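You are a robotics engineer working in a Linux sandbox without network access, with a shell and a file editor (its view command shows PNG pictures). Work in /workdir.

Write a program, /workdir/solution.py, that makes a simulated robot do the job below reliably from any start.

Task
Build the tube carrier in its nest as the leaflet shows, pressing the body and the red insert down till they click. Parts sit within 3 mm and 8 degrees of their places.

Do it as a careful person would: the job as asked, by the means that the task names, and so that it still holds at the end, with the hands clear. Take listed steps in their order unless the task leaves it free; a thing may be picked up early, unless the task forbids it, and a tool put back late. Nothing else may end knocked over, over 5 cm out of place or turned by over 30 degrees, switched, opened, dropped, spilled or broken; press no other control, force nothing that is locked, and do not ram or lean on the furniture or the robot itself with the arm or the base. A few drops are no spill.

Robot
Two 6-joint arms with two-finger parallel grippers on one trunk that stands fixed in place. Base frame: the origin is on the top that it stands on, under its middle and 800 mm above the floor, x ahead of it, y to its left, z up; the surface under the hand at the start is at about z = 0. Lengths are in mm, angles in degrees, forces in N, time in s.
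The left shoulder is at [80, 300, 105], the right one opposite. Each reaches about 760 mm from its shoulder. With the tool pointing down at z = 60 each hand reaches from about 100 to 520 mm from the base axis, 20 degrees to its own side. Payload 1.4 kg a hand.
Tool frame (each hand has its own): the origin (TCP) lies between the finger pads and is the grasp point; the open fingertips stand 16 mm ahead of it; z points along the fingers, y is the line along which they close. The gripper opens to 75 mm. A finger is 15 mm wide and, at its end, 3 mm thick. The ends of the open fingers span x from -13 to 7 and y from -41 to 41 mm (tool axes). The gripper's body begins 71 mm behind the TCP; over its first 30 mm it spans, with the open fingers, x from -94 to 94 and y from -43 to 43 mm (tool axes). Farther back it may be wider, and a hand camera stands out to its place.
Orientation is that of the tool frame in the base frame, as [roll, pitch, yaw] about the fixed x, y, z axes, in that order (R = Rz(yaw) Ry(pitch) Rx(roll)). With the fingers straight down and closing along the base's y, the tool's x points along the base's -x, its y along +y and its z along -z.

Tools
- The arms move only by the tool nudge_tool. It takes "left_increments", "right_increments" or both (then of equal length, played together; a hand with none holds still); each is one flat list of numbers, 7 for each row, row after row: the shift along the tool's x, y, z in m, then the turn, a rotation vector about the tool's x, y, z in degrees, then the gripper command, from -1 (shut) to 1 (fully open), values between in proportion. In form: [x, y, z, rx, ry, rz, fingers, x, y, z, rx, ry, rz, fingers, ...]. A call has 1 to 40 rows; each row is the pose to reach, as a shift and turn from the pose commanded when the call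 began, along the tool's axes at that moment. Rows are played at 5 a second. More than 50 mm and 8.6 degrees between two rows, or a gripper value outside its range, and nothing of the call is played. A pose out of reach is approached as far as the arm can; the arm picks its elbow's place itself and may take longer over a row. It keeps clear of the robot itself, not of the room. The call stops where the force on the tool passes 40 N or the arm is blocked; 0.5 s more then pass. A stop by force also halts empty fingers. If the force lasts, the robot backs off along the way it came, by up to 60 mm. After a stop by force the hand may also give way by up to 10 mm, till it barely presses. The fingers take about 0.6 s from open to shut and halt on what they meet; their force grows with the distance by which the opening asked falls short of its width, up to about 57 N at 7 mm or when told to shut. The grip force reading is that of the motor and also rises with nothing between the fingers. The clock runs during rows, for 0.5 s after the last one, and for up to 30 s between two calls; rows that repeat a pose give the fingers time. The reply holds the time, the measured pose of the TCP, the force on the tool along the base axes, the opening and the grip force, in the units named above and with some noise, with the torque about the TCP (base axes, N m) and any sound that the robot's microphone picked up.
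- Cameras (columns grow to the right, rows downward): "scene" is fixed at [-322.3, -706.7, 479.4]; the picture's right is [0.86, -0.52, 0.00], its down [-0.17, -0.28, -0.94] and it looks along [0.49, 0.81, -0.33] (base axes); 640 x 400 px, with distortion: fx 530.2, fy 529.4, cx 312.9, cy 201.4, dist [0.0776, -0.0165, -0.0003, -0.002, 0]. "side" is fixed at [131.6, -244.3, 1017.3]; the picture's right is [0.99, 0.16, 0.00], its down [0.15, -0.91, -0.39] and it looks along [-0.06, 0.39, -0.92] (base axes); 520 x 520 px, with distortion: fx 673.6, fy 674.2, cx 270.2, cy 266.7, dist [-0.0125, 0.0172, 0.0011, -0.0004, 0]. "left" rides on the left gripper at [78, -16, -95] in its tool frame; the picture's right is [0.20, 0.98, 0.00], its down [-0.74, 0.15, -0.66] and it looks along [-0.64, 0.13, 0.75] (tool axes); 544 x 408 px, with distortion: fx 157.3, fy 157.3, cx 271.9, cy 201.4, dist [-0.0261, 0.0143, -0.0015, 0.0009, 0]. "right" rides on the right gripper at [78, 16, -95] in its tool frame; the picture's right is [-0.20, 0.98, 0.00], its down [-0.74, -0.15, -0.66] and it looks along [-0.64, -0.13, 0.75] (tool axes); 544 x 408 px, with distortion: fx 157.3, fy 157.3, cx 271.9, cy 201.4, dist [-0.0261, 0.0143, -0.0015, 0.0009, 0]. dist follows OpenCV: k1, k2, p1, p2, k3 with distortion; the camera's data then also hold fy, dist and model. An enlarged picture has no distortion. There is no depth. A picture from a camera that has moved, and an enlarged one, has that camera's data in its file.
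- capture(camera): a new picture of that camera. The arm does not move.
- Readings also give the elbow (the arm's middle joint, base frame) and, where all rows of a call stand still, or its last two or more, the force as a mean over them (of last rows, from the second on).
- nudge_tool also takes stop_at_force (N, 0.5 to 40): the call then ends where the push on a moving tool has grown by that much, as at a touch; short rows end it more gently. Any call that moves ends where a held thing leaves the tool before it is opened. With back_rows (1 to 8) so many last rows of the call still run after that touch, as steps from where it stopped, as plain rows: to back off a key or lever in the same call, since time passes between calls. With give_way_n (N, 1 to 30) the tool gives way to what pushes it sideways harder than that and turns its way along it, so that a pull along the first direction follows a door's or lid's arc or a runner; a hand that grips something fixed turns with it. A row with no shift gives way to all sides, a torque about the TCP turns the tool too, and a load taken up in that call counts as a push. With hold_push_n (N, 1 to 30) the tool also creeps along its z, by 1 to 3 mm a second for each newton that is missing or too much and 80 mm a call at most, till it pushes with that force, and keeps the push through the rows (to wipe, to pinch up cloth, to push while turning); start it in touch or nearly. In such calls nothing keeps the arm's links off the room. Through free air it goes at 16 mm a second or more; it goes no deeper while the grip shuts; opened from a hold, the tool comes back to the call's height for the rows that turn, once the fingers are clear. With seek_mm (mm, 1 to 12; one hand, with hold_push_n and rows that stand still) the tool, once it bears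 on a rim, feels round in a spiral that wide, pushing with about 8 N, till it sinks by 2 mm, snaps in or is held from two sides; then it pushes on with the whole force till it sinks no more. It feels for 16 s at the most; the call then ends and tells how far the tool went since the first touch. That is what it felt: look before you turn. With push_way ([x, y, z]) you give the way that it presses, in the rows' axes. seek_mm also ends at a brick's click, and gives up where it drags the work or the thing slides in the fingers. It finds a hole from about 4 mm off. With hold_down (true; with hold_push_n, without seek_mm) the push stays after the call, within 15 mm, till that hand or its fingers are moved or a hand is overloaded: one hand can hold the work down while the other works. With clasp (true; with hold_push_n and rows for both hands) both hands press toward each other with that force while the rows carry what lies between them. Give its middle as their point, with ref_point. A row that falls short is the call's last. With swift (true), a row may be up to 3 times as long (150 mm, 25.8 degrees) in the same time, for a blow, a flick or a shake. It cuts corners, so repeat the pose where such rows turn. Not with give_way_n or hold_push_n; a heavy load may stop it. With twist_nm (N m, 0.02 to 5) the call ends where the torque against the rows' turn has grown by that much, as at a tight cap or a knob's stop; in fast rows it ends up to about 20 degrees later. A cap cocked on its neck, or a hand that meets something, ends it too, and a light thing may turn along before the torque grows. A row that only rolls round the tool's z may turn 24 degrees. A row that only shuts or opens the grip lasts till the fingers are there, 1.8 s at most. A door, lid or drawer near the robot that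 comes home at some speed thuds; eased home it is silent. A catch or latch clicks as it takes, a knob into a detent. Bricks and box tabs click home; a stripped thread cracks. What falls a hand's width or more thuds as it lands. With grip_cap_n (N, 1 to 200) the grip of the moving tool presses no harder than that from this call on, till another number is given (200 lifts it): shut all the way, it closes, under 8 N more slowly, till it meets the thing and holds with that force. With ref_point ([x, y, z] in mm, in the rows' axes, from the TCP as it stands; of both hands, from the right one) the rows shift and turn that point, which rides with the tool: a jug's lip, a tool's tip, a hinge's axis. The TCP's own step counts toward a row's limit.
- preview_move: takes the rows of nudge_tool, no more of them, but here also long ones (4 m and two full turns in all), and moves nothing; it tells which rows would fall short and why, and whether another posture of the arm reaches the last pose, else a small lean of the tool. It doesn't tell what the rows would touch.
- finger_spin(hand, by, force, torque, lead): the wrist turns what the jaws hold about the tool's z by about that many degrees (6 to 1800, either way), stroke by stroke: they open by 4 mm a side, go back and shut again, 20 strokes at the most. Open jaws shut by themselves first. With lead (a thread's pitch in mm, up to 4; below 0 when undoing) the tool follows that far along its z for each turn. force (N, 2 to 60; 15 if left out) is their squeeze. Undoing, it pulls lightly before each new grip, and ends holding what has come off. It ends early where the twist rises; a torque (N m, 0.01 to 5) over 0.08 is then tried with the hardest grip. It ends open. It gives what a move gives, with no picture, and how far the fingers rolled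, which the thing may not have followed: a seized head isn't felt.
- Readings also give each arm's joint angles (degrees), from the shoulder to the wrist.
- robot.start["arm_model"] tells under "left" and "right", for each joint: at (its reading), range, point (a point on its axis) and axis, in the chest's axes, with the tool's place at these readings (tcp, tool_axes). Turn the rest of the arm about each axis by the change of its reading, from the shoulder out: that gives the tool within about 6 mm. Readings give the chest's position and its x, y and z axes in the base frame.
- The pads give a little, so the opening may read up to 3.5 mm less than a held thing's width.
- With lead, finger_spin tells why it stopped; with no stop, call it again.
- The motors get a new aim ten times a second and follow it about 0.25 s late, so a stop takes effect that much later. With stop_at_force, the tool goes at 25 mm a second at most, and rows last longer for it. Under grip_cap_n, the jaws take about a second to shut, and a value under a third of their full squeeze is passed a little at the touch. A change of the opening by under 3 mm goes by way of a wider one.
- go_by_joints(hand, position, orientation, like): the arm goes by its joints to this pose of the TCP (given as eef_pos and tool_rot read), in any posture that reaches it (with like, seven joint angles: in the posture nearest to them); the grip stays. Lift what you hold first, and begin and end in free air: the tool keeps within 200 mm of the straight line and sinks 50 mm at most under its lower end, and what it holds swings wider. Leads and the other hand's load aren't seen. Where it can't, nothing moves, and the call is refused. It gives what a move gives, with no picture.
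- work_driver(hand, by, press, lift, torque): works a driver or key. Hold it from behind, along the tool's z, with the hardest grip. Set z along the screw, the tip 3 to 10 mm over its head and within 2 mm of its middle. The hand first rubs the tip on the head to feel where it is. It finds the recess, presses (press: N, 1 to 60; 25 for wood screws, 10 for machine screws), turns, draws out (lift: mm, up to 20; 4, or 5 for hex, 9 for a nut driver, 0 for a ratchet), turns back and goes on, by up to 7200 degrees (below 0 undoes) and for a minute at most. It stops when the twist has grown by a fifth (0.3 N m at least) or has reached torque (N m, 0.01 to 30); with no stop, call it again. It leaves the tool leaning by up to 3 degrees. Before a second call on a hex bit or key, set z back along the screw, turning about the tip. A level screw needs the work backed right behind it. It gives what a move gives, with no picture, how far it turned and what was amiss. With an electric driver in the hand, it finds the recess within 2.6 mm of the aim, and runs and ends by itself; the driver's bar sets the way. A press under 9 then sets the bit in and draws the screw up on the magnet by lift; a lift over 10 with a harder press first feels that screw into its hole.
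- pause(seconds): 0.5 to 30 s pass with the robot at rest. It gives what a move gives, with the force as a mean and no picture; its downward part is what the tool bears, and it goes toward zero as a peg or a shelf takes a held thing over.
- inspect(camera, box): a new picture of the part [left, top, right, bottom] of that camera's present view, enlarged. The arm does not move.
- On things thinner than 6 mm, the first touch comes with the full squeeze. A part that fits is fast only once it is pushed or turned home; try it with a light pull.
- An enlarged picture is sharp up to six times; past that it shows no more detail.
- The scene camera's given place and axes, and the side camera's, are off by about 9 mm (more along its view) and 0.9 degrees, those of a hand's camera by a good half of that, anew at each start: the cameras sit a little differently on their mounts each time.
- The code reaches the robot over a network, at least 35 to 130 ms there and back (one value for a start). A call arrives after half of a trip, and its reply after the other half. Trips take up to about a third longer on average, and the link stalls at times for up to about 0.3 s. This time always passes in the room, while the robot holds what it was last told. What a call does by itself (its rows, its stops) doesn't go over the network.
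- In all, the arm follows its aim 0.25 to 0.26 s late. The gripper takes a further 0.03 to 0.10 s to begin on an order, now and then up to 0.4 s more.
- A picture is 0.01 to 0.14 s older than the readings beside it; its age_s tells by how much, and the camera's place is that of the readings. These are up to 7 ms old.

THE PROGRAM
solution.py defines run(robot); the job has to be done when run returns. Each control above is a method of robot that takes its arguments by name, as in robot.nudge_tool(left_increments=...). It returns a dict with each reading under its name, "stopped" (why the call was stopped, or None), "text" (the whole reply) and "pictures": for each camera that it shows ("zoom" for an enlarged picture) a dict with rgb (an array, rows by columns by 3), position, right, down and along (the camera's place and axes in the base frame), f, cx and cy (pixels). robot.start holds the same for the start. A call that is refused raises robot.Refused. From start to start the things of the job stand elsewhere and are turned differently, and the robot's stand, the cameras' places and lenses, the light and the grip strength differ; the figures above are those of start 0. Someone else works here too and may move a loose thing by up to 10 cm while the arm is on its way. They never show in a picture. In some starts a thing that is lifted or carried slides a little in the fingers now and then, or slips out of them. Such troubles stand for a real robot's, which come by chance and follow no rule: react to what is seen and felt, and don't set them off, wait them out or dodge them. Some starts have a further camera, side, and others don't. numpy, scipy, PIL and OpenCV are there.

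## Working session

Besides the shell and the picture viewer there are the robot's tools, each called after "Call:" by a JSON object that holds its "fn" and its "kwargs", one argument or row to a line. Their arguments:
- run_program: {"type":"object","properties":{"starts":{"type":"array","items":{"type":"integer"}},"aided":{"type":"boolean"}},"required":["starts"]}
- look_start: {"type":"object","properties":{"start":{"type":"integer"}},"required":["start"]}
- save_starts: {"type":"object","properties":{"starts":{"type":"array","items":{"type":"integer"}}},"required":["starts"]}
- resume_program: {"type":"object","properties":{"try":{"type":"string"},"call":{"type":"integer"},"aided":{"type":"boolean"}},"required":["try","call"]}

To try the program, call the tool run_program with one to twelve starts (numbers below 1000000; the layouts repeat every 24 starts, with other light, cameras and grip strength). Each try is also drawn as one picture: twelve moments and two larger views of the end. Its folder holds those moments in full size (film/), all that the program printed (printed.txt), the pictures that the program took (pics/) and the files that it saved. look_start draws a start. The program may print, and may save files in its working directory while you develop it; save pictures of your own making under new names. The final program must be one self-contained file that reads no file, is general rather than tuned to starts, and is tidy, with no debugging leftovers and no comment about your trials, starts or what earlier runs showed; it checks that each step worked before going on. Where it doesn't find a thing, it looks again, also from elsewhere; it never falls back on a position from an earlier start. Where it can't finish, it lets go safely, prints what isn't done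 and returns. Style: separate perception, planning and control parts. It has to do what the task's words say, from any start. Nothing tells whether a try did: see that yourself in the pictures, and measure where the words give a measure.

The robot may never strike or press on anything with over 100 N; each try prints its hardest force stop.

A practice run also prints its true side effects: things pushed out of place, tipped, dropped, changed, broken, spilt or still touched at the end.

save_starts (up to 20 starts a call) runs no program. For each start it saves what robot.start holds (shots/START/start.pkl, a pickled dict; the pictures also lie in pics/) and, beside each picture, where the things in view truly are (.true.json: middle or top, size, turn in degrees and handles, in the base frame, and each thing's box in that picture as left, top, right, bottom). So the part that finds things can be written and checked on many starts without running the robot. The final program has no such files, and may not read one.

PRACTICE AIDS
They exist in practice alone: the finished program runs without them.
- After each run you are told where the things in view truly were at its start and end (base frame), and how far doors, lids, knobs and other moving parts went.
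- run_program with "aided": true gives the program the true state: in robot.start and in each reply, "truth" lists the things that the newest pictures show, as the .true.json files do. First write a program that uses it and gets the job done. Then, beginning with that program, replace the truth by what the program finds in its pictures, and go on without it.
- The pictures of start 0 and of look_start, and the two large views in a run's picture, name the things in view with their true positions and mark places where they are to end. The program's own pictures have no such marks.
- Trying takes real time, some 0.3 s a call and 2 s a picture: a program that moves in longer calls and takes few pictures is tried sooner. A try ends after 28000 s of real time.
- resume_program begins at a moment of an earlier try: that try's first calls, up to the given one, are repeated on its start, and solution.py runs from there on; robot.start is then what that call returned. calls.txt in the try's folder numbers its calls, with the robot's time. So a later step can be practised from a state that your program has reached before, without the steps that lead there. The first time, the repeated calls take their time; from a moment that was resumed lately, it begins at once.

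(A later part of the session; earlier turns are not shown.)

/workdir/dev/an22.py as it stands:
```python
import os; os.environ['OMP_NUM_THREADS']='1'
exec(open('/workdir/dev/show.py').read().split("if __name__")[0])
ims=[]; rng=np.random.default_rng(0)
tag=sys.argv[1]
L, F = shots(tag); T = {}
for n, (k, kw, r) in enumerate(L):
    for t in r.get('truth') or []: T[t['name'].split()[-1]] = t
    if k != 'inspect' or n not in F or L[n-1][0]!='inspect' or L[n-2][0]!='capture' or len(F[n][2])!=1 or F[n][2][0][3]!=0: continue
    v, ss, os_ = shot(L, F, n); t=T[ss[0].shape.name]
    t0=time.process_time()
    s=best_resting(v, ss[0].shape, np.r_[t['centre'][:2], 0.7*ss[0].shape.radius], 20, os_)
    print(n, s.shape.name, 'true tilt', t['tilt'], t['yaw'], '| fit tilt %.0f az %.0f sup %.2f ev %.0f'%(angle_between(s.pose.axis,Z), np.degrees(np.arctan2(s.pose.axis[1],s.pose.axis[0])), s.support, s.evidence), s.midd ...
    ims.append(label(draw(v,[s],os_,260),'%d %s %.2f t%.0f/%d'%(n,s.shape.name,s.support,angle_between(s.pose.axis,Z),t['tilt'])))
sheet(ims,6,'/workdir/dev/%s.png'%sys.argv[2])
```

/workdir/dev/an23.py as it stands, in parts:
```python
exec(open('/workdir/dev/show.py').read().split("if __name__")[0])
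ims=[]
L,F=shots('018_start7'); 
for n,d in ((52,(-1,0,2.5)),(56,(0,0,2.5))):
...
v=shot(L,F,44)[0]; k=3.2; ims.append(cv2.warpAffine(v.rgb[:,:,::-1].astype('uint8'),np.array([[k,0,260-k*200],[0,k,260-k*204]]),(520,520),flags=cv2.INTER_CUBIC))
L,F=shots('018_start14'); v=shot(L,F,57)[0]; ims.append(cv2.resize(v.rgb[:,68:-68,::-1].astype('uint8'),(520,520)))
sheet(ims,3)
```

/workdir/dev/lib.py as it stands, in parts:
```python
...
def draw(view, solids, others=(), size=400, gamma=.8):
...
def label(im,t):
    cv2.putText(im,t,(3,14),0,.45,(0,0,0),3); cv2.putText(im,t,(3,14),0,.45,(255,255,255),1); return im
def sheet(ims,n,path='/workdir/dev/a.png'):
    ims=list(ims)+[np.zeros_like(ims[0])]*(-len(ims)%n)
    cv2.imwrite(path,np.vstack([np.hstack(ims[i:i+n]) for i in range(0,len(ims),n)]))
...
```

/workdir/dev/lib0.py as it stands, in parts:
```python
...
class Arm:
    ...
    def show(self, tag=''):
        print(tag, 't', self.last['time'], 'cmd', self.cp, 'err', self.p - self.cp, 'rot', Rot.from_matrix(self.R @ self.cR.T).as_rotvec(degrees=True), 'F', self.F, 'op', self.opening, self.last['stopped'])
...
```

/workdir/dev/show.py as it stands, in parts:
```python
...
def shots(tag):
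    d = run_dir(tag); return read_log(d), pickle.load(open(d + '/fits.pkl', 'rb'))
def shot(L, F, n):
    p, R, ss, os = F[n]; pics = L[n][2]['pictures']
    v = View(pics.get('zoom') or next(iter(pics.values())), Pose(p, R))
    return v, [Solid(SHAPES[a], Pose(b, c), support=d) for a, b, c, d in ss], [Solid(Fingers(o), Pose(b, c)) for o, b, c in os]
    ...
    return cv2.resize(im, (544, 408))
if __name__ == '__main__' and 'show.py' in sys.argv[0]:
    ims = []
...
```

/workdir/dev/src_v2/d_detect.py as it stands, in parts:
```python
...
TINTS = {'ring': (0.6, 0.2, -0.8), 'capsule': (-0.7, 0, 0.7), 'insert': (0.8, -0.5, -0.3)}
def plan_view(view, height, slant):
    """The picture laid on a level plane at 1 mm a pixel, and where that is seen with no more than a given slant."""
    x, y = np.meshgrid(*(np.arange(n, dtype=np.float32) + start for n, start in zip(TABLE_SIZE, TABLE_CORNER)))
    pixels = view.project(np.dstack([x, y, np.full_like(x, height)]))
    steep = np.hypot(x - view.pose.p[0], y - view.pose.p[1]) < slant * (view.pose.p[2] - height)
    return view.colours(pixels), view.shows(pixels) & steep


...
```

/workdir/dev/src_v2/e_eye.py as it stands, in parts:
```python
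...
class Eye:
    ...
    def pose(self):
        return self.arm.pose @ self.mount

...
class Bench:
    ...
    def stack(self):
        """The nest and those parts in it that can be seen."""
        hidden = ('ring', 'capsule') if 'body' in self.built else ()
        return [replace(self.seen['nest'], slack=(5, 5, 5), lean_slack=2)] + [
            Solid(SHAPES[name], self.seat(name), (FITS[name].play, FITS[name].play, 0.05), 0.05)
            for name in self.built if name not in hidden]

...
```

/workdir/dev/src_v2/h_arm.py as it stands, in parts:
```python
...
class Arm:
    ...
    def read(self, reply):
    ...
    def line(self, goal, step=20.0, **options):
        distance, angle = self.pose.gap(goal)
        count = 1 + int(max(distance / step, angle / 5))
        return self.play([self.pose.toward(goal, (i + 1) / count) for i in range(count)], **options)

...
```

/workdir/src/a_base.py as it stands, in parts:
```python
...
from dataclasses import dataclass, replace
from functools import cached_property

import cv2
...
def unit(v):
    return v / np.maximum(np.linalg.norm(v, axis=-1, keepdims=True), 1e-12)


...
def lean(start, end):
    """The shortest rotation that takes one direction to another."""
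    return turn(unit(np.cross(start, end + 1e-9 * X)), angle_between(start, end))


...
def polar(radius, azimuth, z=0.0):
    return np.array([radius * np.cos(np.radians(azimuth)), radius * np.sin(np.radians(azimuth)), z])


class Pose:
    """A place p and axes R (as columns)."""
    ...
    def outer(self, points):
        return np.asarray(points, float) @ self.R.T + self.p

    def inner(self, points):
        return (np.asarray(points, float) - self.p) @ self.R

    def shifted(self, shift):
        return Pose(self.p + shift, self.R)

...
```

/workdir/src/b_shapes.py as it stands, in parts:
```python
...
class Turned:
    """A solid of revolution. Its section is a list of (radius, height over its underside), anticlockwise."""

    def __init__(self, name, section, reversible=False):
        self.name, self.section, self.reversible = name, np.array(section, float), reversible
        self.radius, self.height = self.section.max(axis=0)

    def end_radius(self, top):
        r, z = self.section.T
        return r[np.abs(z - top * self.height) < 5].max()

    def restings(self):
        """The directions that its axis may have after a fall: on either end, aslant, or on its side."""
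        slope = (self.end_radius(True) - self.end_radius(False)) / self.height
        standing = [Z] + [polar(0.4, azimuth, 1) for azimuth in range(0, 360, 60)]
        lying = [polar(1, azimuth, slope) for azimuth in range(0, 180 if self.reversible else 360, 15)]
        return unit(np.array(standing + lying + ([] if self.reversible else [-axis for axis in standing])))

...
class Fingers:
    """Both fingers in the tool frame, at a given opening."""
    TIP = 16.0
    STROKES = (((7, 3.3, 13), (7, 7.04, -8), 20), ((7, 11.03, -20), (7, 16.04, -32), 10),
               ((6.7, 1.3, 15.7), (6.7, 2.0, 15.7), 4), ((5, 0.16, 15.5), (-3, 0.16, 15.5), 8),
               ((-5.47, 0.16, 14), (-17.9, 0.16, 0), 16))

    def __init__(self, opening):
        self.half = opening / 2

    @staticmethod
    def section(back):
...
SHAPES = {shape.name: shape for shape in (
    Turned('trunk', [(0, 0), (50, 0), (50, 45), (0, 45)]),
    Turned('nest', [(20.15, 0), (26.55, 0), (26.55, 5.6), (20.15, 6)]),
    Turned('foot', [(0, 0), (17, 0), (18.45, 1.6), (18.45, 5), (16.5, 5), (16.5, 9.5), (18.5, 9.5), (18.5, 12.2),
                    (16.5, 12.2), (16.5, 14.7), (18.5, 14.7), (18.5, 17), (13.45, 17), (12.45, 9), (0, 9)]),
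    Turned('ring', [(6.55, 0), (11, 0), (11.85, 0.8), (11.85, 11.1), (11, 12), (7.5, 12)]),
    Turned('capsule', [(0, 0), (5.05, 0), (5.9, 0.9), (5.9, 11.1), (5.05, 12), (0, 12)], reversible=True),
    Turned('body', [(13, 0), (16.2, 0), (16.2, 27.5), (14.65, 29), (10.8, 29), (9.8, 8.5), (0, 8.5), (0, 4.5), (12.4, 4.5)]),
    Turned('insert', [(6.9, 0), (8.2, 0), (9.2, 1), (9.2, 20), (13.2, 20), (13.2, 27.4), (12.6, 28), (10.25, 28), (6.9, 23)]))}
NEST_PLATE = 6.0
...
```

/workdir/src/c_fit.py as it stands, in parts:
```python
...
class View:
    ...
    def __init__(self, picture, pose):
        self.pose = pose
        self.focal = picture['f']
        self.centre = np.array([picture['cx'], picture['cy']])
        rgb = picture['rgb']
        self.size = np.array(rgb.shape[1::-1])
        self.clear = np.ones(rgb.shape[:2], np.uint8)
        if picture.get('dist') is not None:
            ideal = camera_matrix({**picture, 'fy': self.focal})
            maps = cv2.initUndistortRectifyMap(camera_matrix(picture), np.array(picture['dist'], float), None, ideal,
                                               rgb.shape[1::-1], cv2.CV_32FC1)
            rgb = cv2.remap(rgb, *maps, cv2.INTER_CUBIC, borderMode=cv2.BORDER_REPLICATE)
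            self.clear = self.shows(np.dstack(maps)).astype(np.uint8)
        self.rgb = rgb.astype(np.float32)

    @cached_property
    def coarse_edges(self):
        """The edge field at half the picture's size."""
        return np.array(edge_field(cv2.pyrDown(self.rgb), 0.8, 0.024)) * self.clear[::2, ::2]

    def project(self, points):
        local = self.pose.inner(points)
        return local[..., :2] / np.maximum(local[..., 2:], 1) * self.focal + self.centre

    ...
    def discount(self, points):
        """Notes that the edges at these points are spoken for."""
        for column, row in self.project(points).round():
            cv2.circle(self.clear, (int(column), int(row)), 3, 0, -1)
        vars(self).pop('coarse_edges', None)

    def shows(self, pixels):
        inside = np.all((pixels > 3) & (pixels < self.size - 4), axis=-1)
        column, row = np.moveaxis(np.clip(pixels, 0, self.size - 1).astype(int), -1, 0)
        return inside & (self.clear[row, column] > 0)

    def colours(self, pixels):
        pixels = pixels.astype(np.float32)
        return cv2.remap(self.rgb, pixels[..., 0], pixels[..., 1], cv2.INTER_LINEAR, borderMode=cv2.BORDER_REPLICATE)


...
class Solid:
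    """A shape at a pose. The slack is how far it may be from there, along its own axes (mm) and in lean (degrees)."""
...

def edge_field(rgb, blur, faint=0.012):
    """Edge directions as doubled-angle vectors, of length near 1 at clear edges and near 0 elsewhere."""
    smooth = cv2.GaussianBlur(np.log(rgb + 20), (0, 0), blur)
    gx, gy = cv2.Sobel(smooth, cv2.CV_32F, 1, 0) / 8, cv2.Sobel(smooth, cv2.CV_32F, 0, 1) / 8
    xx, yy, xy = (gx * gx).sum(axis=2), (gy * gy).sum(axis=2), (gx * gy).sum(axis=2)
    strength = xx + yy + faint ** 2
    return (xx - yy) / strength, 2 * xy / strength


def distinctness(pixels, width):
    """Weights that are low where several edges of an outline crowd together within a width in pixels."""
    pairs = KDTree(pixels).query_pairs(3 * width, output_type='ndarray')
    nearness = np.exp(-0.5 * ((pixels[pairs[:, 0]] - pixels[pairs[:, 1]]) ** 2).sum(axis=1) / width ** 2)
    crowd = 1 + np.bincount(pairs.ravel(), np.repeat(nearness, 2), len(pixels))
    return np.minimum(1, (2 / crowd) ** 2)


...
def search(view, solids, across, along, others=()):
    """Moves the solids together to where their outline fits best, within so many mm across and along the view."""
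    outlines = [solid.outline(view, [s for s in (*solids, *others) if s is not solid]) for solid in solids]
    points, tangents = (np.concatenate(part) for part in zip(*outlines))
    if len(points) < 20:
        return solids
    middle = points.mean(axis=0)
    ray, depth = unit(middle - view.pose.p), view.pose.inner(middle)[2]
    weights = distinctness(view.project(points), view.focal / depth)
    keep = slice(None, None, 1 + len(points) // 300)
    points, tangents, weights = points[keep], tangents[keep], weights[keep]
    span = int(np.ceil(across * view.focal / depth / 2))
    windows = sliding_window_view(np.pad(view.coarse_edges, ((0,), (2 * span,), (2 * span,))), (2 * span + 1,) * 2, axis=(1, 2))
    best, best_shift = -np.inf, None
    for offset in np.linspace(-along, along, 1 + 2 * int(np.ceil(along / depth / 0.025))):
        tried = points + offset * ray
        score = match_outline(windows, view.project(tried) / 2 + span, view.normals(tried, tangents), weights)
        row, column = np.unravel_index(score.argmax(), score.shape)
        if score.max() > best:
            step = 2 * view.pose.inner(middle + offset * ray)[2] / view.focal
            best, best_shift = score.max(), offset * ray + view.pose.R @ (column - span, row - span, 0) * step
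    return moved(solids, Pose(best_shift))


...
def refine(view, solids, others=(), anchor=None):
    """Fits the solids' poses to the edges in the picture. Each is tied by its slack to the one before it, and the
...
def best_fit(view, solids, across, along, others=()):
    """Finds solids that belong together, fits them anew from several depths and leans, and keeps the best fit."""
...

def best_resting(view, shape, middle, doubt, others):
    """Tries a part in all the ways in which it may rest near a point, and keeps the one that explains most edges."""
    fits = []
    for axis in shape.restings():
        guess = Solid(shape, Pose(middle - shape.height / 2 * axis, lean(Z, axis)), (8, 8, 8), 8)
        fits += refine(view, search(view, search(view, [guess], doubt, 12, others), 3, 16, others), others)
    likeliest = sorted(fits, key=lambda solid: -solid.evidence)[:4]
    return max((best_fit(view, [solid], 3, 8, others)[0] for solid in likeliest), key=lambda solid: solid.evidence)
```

View /workdir/dev/a.png

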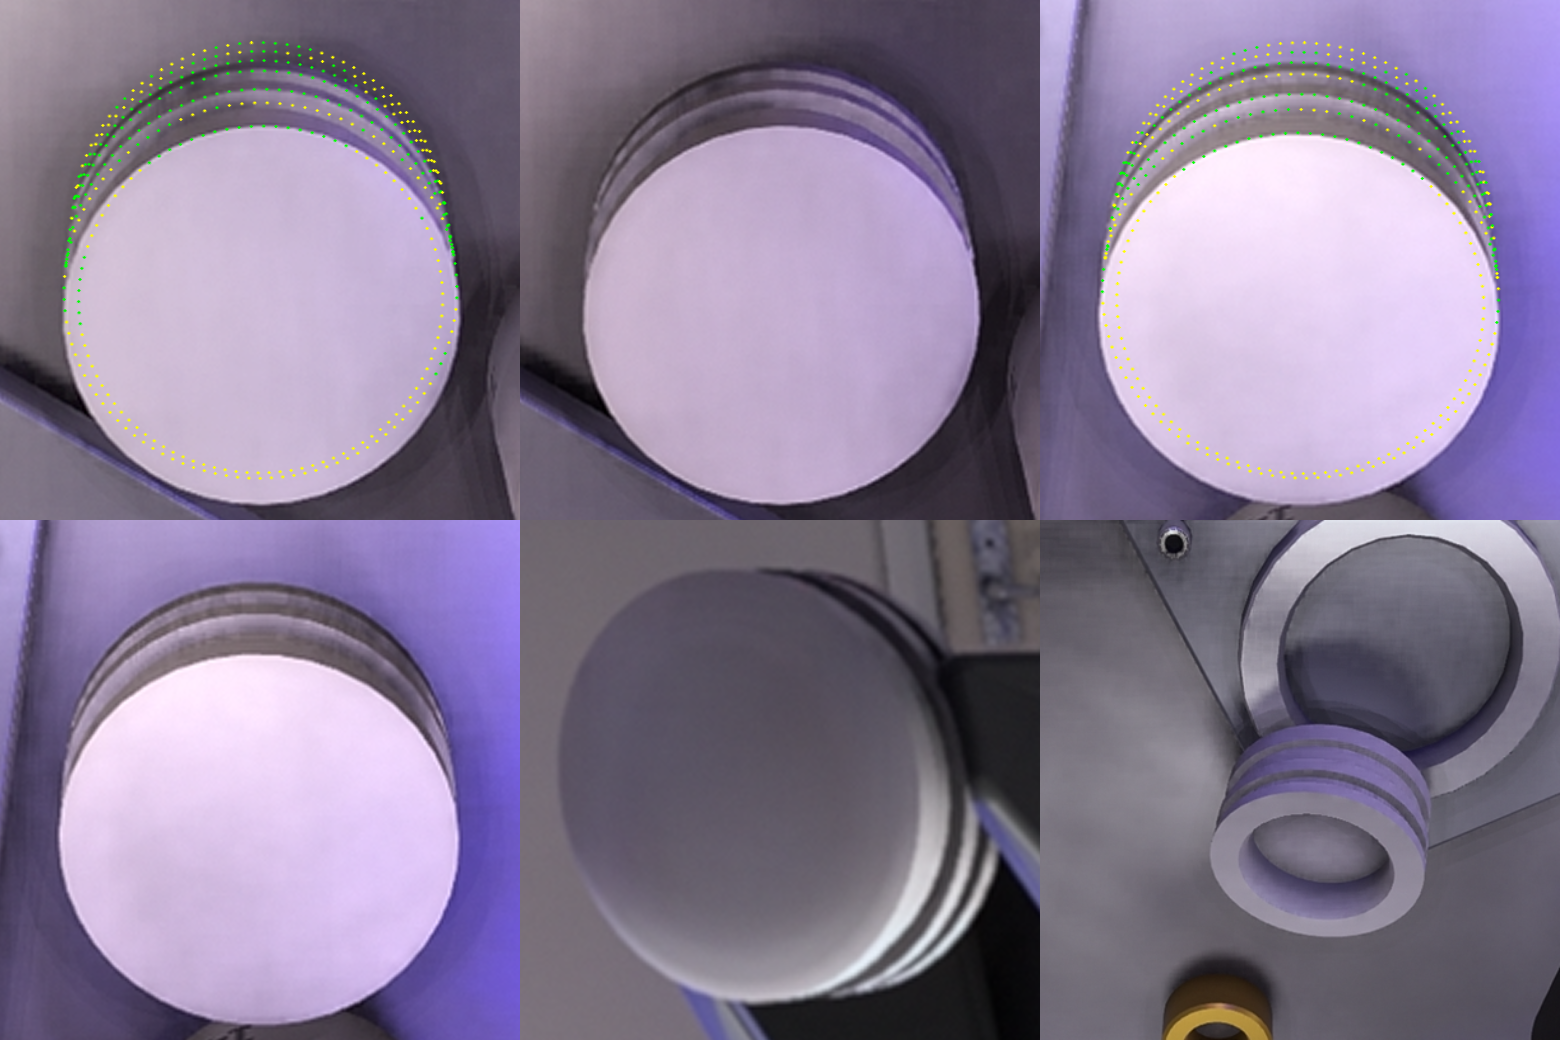

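```bash
cd /workdir && cat > dev/an24.py <<'E'
exec(open('/workdir/dev/show.py').read().split("if __name__")[0])
top=Turned('foot',[(13.45,16.9),(18.5,16.9),(18.5,17),(13.45,17)])
class Rims(Turned):
    def edges(self, eye):
        a=np.linspace(0,2*np.pi,100,endpoint=False); rad=np.column_stack([np.cos(a),np.sin(a),0*a])
        return np.concatenate([r*rad+17*Z for r in (13.45,18.5)]), np.concatenate([np.cross(Z,rad)]*2)
rims=Rims('foot',[(0,0),(1,0),(1,1),(0,1)])
ims=[]
def unroll(v,pose,R=18.5):
    e=pose.inner(v.pose.p); az=np.degrees(np.arctan2(e[1],e[0]))
    zs=np.arange(20,-4,-0.05); a=np.radians(az+np.linspace(-50,50,250))
    P=np.stack(np.broadcast_arrays(R*np.cos(a)[None],R*np.sin(a)[None],zs[:,None]),-1)
    im=v.colours(v.project(pose.outer(P)))[:,:,::-1]; lo,hi=np.percentile(im,(1,99)); im=np.clip((im-lo)/(hi-lo)*255,0,255).astype('uint8').copy()
    for z in range(-3,20):
        y=int((20-z)/0.05); cv2.line(im,(0,y),(12,y),(0,255,255),1); cv2.putText(im,str(z),(14,y+4),0,.35,(0,255,255))
    return label(im,'el %.0f'%np.degrees(np.arctan2(e[2],np.hypot(e[0],e[1]))))
L,F=shots('018_start14')
v,_,o=shot(L,F,57); ax=polar(np.sin(np.radians(20)),-150,np.cos(np.radians(20)))
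g=Solid(SHAPES['foot'],Pose(np.array((160,80,22))-8.5*ax,lean(Z,ax)),(8,8,8),3)
s=best_fit(v,[g],15,15,o)[0]; print(s.support); s=refine(v,[replace(s,shape=rims,lean_slack=2)])[0]; print(s.support); ims.append(unroll(v,s.pose))
for tag in ('018_start14','018_start7','017_start3','017_start6'):
    L,F=shots(tag)
    ns=[n for n in F if len(F[n][2])==1 and F[n][2][0][0]=='foot' and F[n][2][0][3]>.6]
    n=ns[-2]; v,ss,o=shot(L,F,n); s=refine(v,[replace(ss[0],shape=rims,lean_slack=1)],o)[0]; print(tag,n,ss[0].support,s.support); ims.append(unroll(v,s.pose))
sheet(ims,5)
E
python dev/an24.py
```

```text
0.8335016375171507
0.9240692871669637
018_start14 36 0.7276465220742184 0.8096706889331916
018_start7 39 0.7772097888513216 0.8852347751605325
017_start3 52 0.788451899566921 0.900868277929425
017_start6 33 0.8402281298398404 0.9363525334019552
```

View /workdir/dev/a.png

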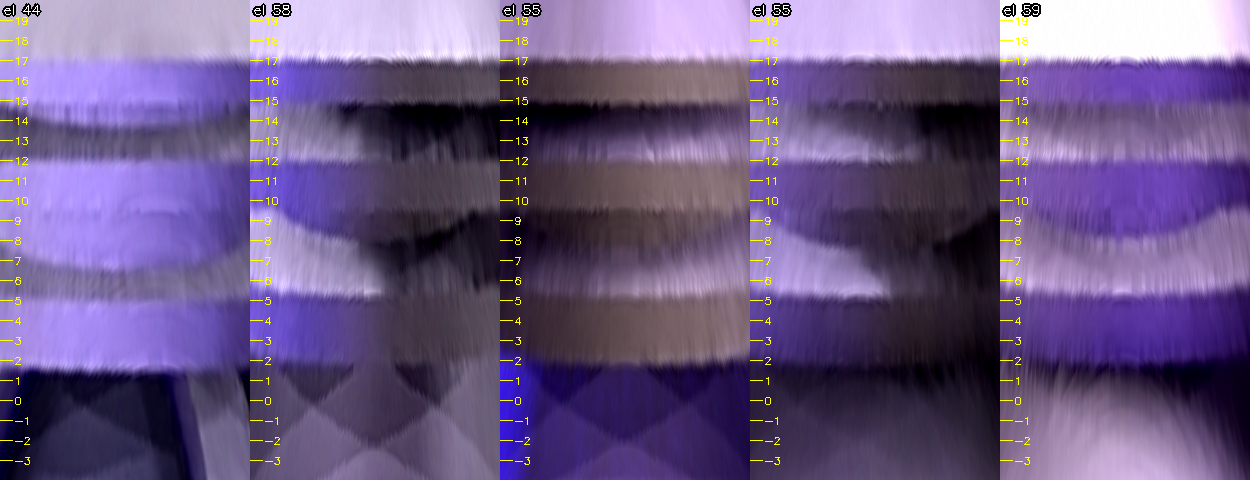

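```bash
cd /workdir && python - <<'E'
s=open('src/b_shapes.py').read()
s=s.replace("Turned('foot', [(0, 0), (17, 0), (18.45, 1.6), (18.45, 5),","Turned('foot', [(0, 1.7), (18.5, 1.7), (18.5, 5),")
s=s.replace("""        standing = [Z] + [polar(0.4, azimuth, 1) for azimuth in range(0, 360, 60)]
""","""        standing = [Z] + [polar(0.35, azimuth, 1) for azimuth in range(0, 360, 45)]
""")
open('src/b_shapes.py','w').write(s)
s=open('src/c_fit.py').read()
a=s.index("def best_resting")
s=s[:a]+'''def best_resting(view, shape, middle, doubt, others):
    """Tries a part in all the ways in which it may rest near a point, and keeps the one that explains most edges."""
    def attempt(middle, axis, across, along):
        guess = Solid(shape, Pose(middle - shape.height / 2 * axis, lean(Z, axis)), (8, 8, 8), 8)
        return refine(view, search(view, search(view, [guess], across, along, others), 3, along, others), others)[0]

    def likeliest(solids):
        return sorted(solids, key=lambda solid: -solid.evidence)

    fits = likeliest(attempt(middle, axis, doubt, 14) for axis in shape.restings())[:3]
    for fit in fits[:2]:
        axes = [fit.pose.R @ polar(np.sin(np.radians(7)), azimuth, 1) for azimuth in range(0, 360, 90)] + [fit.pose.axis]
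        fits += [attempt(fit.middle, unit(sign * axis), 4, 8) for axis in axes for sign in (1, -1)[:2 - shape.reversible]]
    return likeliest(best_fit(view, [fit], 3, 8, others)[0] for fit in likeliest(fits)[:2])[0]


'''
open('src/c_fit.py','w').write(s)
E
python dev/an22.py 018_start14 a > dev/o1.txt & python dev/an22.py 018_start7 b > dev/o2.txt; wait; cat dev/o1.txt dev/o2.txt
```

```text
49 foot true tilt 20 158.0 | fit tilt 20 az -150 sup 0.90 ev 84 [-0.08 -0.37  3.77] 7.4s
53 foot true tilt 20 158.0 | fit tilt 20 az -150 sup 0.95 ev 80 [-2.07 -1.2   3.58] 5.7s
57 foot true tilt 20 158.0 | fit tilt 20 az -151 sup 0.83 ev 74 [ 2.04 -3.46  4.64] 6.8s
93 ring true tilt 90 -69.0 | fit tilt 90 az 18 sup 0.83 ev 17 [-1.88 -1.22  1.49] 4.5s
97 ring true tilt 90 -69.0 | fit tilt 90 az 19 sup 0.83 ev 21 [-2.85 -2.27  1.18] 4.8s
101 ring true tilt 90 -69.0 | fit tilt 90 az 18 sup 0.78 ev 9 [ 1.48 -3.31  2.62] 4.1s
146 capsule true tilt 90 -49.0 | fit tilt 89 az 39 sup 0.77 ev 5 [ 1.33 -3.03  2.33] 1.5s
150 capsule true tilt 90 -49.0 | fit tilt 90 az 39 sup 0.85 ev 6 [-2.56 -4.64  4.85] 1.6s
154 capsule true tilt 90 -49.0 | fit tilt 87 az 40 sup 0.75 ev 6 [-5.26  3.14 27.56] 1.8s
188 body true tilt 90 -76.0 | fit tilt 90 az -169 sup 0.94 ev 60 [-2.15 -1.78  2.03] 3.2s
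192 body true tilt 90 -76.0 | fit tilt 90 az -169 sup 0.97 ev 84 [-4.12 -3.19  1.52] 3.5s
196 body true tilt 90 -76.0 | fit tilt 92 az -168 sup 0.48 ev 2 [  8.98 -17.55 -12.74] 4.5s
231 insert true tilt 180 4.0 | fit tilt 179 az 77 sup 0.88 ev 30 [-0.47  3.56  3.8 ] 5.4s
235 insert true tilt 180 4.0 | fit tilt 179 az 106 sup 0.91 ev 36 [-0.77  0.22  3.25] 5.3s
239 insert true tilt 180 4.0 | fit tilt 180 az 30 sup 0.87 ev 33 [4.07 3.57 3.78] 7.2s
52 foot true tilt 180 -173.0 | fit tilt 179 az -82 sup 0.84 ev 29 [-7.32 -1.86  0.48] 8.0s
56 foot true tilt 180 -173.0 | fit tilt 178 az -32 sup 0.80 ev 26 [-3.06 -4.3   2.79] 6.1s
60 foot true tilt 180 -173.0 | fit tilt 179 az -77 sup 0.89 ev 31 [-6.79  2.8   0.97] 5.7s
103 ring true tilt 90 70.0 | fit tilt 91 az 166 sup 0.83 ev 17 [-2.98 -1.29  0.92] 5.1s
107 ring true tilt 90 70.0 | fit tilt 91 az 166 sup 0.72 ev 7 [ 3.77 -0.51  2.16] 4.9s
111 ring true tilt 90 70.0 | fit tilt 91 az 166 sup 0.85 ev 10 [-4.46  2.96  2.18] 4.4s
150 capsule true tilt 90 162.0 | fit tilt 19 az -1 sup 0.53 ev 1 [-11.79  12.12   1.2 ] 1.4s
154 capsule true tilt 90 162.0 | fit tilt 92 az 77 sup 0.80 ev 6 [-2.05  9.59  1.32] 1.5s
158 capsule true tilt 90 162.0 | fit tilt 84 az 80 sup 0.70 ev 7 [-20.3   18.93  21.86] 2.1s
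196 body true tilt 0 7.0 | fit tilt 1 az 139 sup 0.89 ev 67 [-1.21  2.76  2.18] 3.2s
200 body true tilt 0 7.0 | fit tilt 1 az 153 sup 0.89 ev 83 [5.73 2.22 2.86] 3.6s
204 body true tilt 0 7.0 | fit tilt 1 az 130 sup 0.90 ev 74 [-1.5   7.22  2.73] 3.9s
```

```bash
cd /workdir && cat > dev/an25.py <<'E'
exec(open('/workdir/dev/show.py').read().split("if __name__")[0])
ims=[]
for tag,n,c,az in (('018_start7',150,(349,176,6),77),('018_start7',158,(349,176,6),77),('018_start14',154,(294,156,6),39)):
    L,F=shots(tag); v,ss,o=shot(L,F,n); sh=SHAPES['capsule']; ax=polar(1,az)
    for dz in (0,10):
        g=Solid(sh,Pose(np.array(c)+dz*Z-6*ax,lean(Z,ax)),(8,8,8),8)
        a=search(v,[g],20,14,o); b=search(v,a,3,14,o); s=refine(v,b,o)[0]
        print(n,a[0].middle-c,b[0].middle-c,s.middle-c,s.support,s.evidence)
        ims.append(draw(v,b,o,300)); ims.append(draw(v,[s],o,300))
    e=np.hypot(*v.coarse_edges); p=(v.project(s.middle)/2).astype(int); ims.append(cv2.cvtColor(cv2.resize((np.pad(e,30)[p[1]:p[1]+60,p[0]:p[0]+60]*255).astype('uint8'),(300,300),interpolation=0),8))
sheet(ims,5)
E
python dev/an25.py
```

```text
150 [-13.54  11.83   2.13] [-22.52  11.99  12.96] [-22.56  12.16  12.91] 0.2717147312076135 -2.482364273562305
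150 [-19.29  12.06   7.73] [-25.06  12.02  15.19] [-24.73  11.9   15.04] 0.30724476137678447 -2.0455673404581183
158 [-10.33  14.63   2.66] [-13.82  15.89   8.79] [-15.82  16.41  12.11] 0.45759754736687297 0.17143122121646487
158 [-13.74  15.76   8.89] [-15.27  16.6   11.74] [-19.63  18.2   20.19] 0.6188852375913263 4.0402027502745606
154 [-1.61 -0.94 16.7 ] [-2.65  0.21 19.84] [-5.16  2.93 27.11] 0.6823259210450624 4.28990866621035
154 [-2.24 -0.35 18.52] [-2.24 -0.35 18.52] [-2.68  0.3  20.35] 0.45880920323737434 0.1626123298202436
```

View /workdir/dev/a.png

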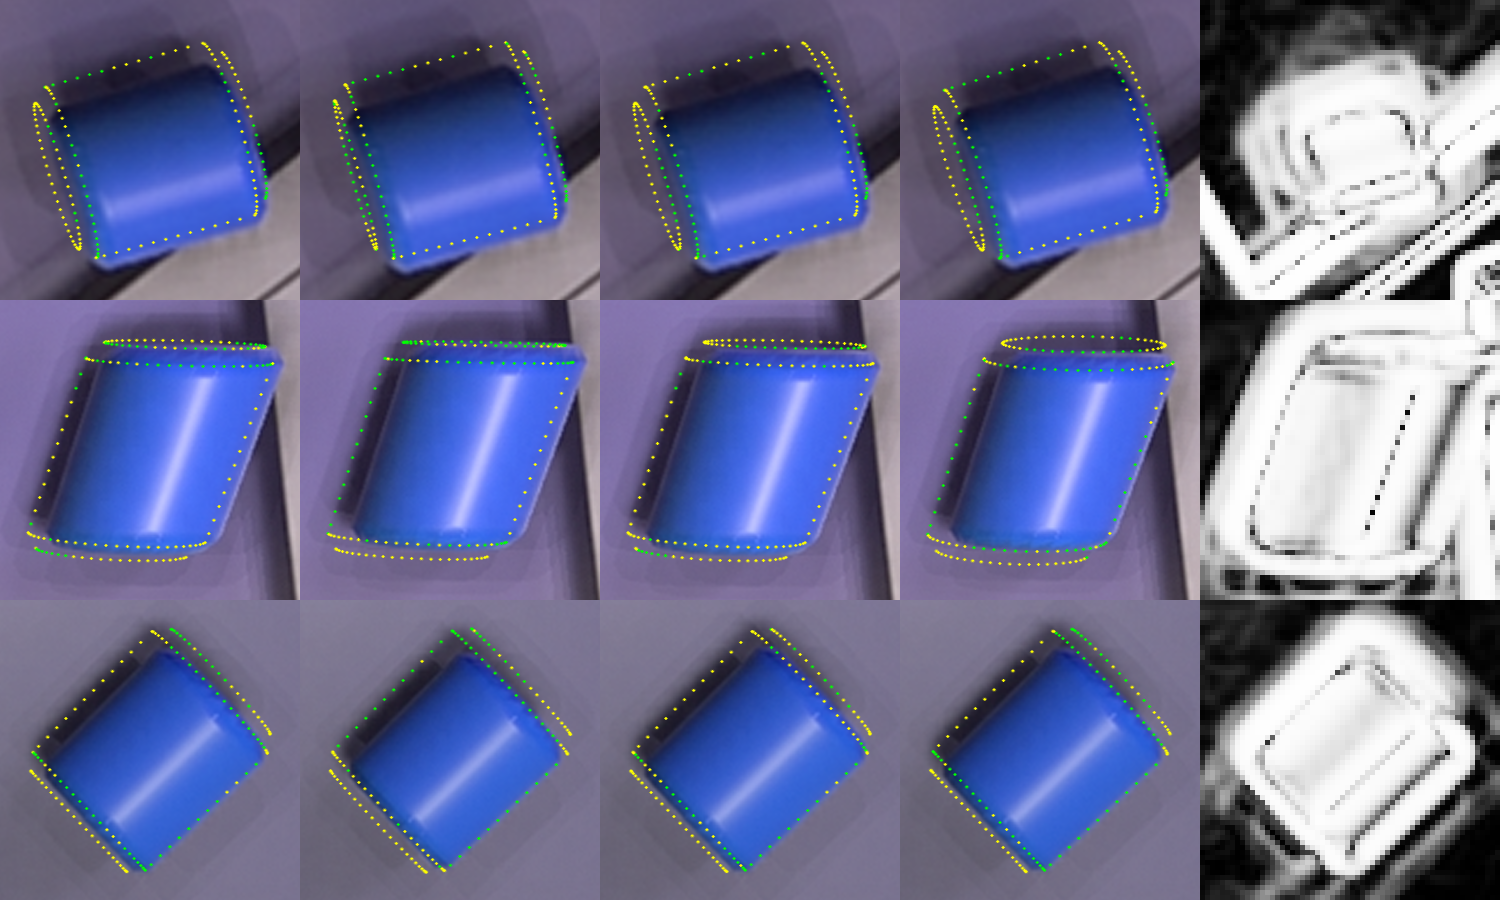

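```bash
cd /workdir && cat dev/bench.py; grep -n "TINTS" src/*.py
```

```text
# re-fit stored looks with the present code: time and agreement
exec(open('/workdir/dev/show.py').read())
import cProfile, pstats
L,F=shots('017_start5'); p=cProfile.Profile(); out=[]
for n in sorted(F):
    v,ss,os=shot(L,F,n)
    if not ss or ss[0].shape.name!='nest' or len(ss)<2: continue
    held=[s for s in ss[1:] if ss[0].pose.inner(s.pose.p)[2]>FITS[s.shape.name].seat+.3]
    st=[replace(ss[0],slack=(5,5,5),lean_slack=2)]+[replace(s,slack=(1,1,.05),lean_slack=.05) for s in ss[1:] if not any(s is h for h in held)]
    p.enable(); r=best_fit(v,moved(st,Pose((1,-1,1))),4,6,os+held); p.disable()
    out.append((support(st),support(r),np.linalg.norm(r[-1].pose.p-st[-1].pose.p)))
print(len(out),np.mean(out,0),np.max(out,0))
pstats.Stats(p).sort_stats('tottime').print_stats(9)
src/d_detect.py:8:TINTS = {'ring': (0.6, 0.2, -0.8), 'capsule': (-0.7, 0, 0.7), 'insert': (0.8, -0.5, -0.3)}
src/d_detect.py:50:    if name in TINTS:
src/d_detect.py:51:        tint = (np.log(rgb + 20) @ TINTS[name]).astype(np.float32)
```

```bash
cd /workdir && python - <<'E'
s=open('src/b_shapes.py').read()
s=s.replace('''    """A solid of revolution. Its section is a list of (radius, height over its underside), anticlockwise."""

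    def __init__(self, name, section, reversible=False):
        self.name, self.section, self.reversible = name, np.array(section, float), reversible
''','''    """A solid of revolution. Its section is a list of (radius, height over its underside), anticlockwise. Its tint
    weighs the logarithms of red, green and blue so that it stands out from grey in light and shade alike."""

    def __init__(self, name, section, tint=None, reversible=False):
        self.name, self.section, self.tint, self.reversible = name, np.array(section, float), tint, reversible
''')
s=s.replace("    TIP = 16.0\n","    TIP = 16.0\n")
s=s.replace("(11, 12), (7.5, 12)]),","(11, 12), (7.5, 12)], tint=(0.6, 0.2, -0.8)),")
s=s.replace("(5.05, 12), (0, 12)], reversible=True),","(5.05, 12), (0, 12)], tint=(-0.7, 0, 0.7), reversible=True),")
s=s.replace("(10.25, 28), (6.9, 23)]))}","(10.25, 28), (6.9, 23)],\n           tint=(0.8, -0.5, -0.3)))}")
s=s.replace("        self.half = opening / 2\n","        self.half, self.tint = opening / 2, None\n")
open('src/b_shapes.py','w').write(s)
s=open('src/c_fit.py').read()
old=s[s.index("    @cached_property"):s.index("    def project(self")]
s=s.replace(old,'''    def coarse_edges(self, tint):
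        """The edge field at half the picture's size. The edges of a tint, if one is given, count most."""
        if tint not in self.fields:
            small = np.log(cv2.pyrDown(self.rgb) + 20)
            field = edge_field(small, 0.8, 0.024)
            if tint:
                field = 0.3 * field + 0.7 * edge_field(small @ np.float32(tint), 0.6, 0.06)
            self.fields[tint] = field * self.clear[::2, ::2]
        return self.fields[tint]

''')
s=s.replace("        self.rgb = rgb.astype(np.float32)\n","        self.rgb, self.fields = rgb.astype(np.float32), {}\n")
s=s.replace("        vars(self).pop('coarse_edges', None)\n","        self.fields = {}\n")
old=s[s.index("def edge_field("):s.index("def distinctness")]
s=s.replace(old,'''def edge_field(logarithms, blur, faint):
    """Edge directions as doubled-angle vectors, of length near 1 at clear edges and near 0 elsewhere."""
    smooth = cv2.GaussianBlur(logarithms, (0, 0), blur)
    gx, gy = (np.atleast_3d(cv2.Sobel(smooth, cv2.CV_32F, *order) / 8) for order in ((1, 0), (0, 1)))
    xx, yy, xy = (gx * gx).sum(axis=2), (gy * gy).sum(axis=2), (gx * gy).sum(axis=2)
    return np.array([xx - yy, 2 * xy]) / (xx + yy + faint ** 2)


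''')
s=s.replace("    windows = sliding_window_view(np.pad(view.coarse_edges, ((0,), (2 * span,), (2 * span,))), (2 * span + 1,) * 2, axis=(1, 2))",
"    field = np.pad(view.coarse_edges(solids[0].shape.tint), ((0,), (2 * span,), (2 * span,)))\n    windows = sliding_window_view(field, (2 * span + 1,) * 2, axis=(1, 2))")
open('src/c_fit.py','w').write(s)
s=open('src/d_detect.py').read()
s=s.replace("TINTS = {'ring': (0.6, 0.2, -0.8), 'capsule': (-0.7, 0, 0.7), 'insert': (0.8, -0.5, -0.3)}\n","")
s=s.replace('''    """The picture laid on a level plane at 1 mm a pixel, and where that is seen with no more than a given slant."""''','''    """The picture's logarithm on a level plane at 1 mm a pixel, and where that is seen with no more than a given slant."""''')
s=s.replace("    return view.colours(pixels), view.shows(pixels) & steep","    return np.log(view.colours(pixels) + 20), view.shows(pixels) & steep")
s=s.replace("    if name in TINTS:\n        tint = (np.log(rgb + 20) @ TINTS[name]).astype(np.float32)\n","    if shape.tint:\n        tint = rgb @ np.float32(shape.tint)\n")
open('src/d_detect.py','w').write(s)
s=open('src/a_base.py').read().replace("from functools import cached_property\n","")
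open('src/a_base.py','w').write(s)
E
cat > dev/bench2.py <<'E'
# re-fit stored single-part looks from perturbed starts, with and without tint: agreement with the stored fit
import os; os.environ['OMP_NUM_THREADS']='1'
exec(open('/workdir/dev/show.py').read())
rng=np.random.default_rng(0); out={}
for tag in sys.argv[1:]:
  L,F=shots(tag)
  for n in sorted(F):
    if len(F[n][2])!=1 or F[n][2][0][0] not in ('ring','capsule','insert') or F[n][2][0][3]<.5: continue
    v,ss,os_=shot(L,F,n); s=ss[0]; g=replace(s,pose=s.pose.shifted(rng.normal(0,2.5,3)),slack=(5,5,5),lean_slack=.15*s.shape.radius)
    row=[s.support]
    for tint in (None,s.shape.tint):
        keep=s.shape.tint; s.shape.tint=tint; r=best_fit(v,[g],8,8,os_)[0]; s.shape.tint=keep
        row+=[r.support,np.linalg.norm(r.pose.p-s.pose.p)]
    out.setdefault(s.shape.name,[]).append(row)
for k,o in out.items(): o=np.array(o); print(k,len(o),'mean',o.mean(0),'off>1.5',(o[:,2]>1.5).sum(),(o[:,4]>1.5).sum(),'max',o[:,2].max().round(1),o[:,4].max().round(1))
E
(python dev/an22.py 018_start14 a; python dev/bench2.py 017_start1 017_start3 017_start4 017_start5) > dev/o1.txt & (python dev/an22.py 018_start7 b; python dev/bench2.py 017_start6 017_start7 017_start8 017_start9 )> dev/o2.txt; wait; grep -hv "foot\|body" dev/o1.txt dev/o2.txt
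```

```text
93 ring true tilt 90 -69.0 | fit tilt 90 az 18 sup 0.83 ev 17 [-2.01 -1.18  1.66] 9.4s
97 ring true tilt 90 -69.0 | fit tilt 90 az 19 sup 0.83 ev 21 [-2.85 -2.27  1.18] 10.0s
101 ring true tilt 90 -69.0 | fit tilt 90 az 18 sup 0.78 ev 9 [ 1.45 -3.28  2.68] 8.8s
146 capsule true tilt 90 -49.0 | fit tilt 89 az 39 sup 0.76 ev 5 [ 1.21 -3.    2.49] 2.9s
150 capsule true tilt 90 -49.0 | fit tilt 90 az 39 sup 0.83 ev 6 [-2.03 -4.47  4.12] 2.4s
154 capsule true tilt 90 -49.0 | fit tilt 88 az 40 sup 0.81 ev 7 [ 3.06 -6.31  3.88] 2.7s
231 insert true tilt 180 4.0 | fit tilt 179 az 77 sup 0.88 ev 30 [-0.46  3.56  3.78] 8.2s
235 insert true tilt 180 4.0 | fit tilt 179 az 106 sup 0.91 ev 36 [-0.77  0.22  3.24] 6.9s
239 insert true tilt 180 4.0 | fit tilt 180 az 30 sup 0.87 ev 33 [4.07 3.57 3.78] 6.8s
ring 39 mean [0.87 0.86 0.1  0.86 0.12] off>1.5 0 0 max 0.4 0.9
insert 41 mean [0.82 0.82 0.04 0.82 0.06] off>1.5 0 0 max 0.7 0.7
capsule 39 mean [0.73 0.75 0.79 0.75 0.94] off>1.5 7 7 max 3.1 5.1
103 ring true tilt 90 70.0 | fit tilt 91 az 166 sup 0.83 ev 17 [-2.99 -1.29  0.95] 10.7s
107 ring true tilt 90 70.0 | fit tilt 89 az -14 sup 0.73 ev 7 [ 3.9  -0.36  1.77] 11.3s
111 ring true tilt 90 70.0 | fit tilt 91 az 166 sup 0.85 ev 10 [-4.45  2.92  2.08] 8.6s
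150 capsule true tilt 90 162.0 | fit tilt 92 az 78 sup 0.72 ev 4 [-8.96 11.24  0.6 ] 2.2s
154 capsule true tilt 90 162.0 | fit tilt 92 az 77 sup 0.80 ev 6 [-0.79 10.09  0.06] 2.3s
158 capsule true tilt 90 162.0 | fit tilt 94 az 76 sup 0.77 ev 8 [-11.14  14.92   5.5 ] 3.6s
insert 40 mean [0.82 0.82 0.04 0.82 0.03] off>1.5 0 0 max 0.6 0.6
capsule 49 mean [0.73 0.74 1.05 0.74 1.02] off>1.5 13 11 max 6.8 8.7
ring 35 mean [0.86 0.85 0.4  0.85 0.15] off>1.5 1 0 max 9.8 0.8
```

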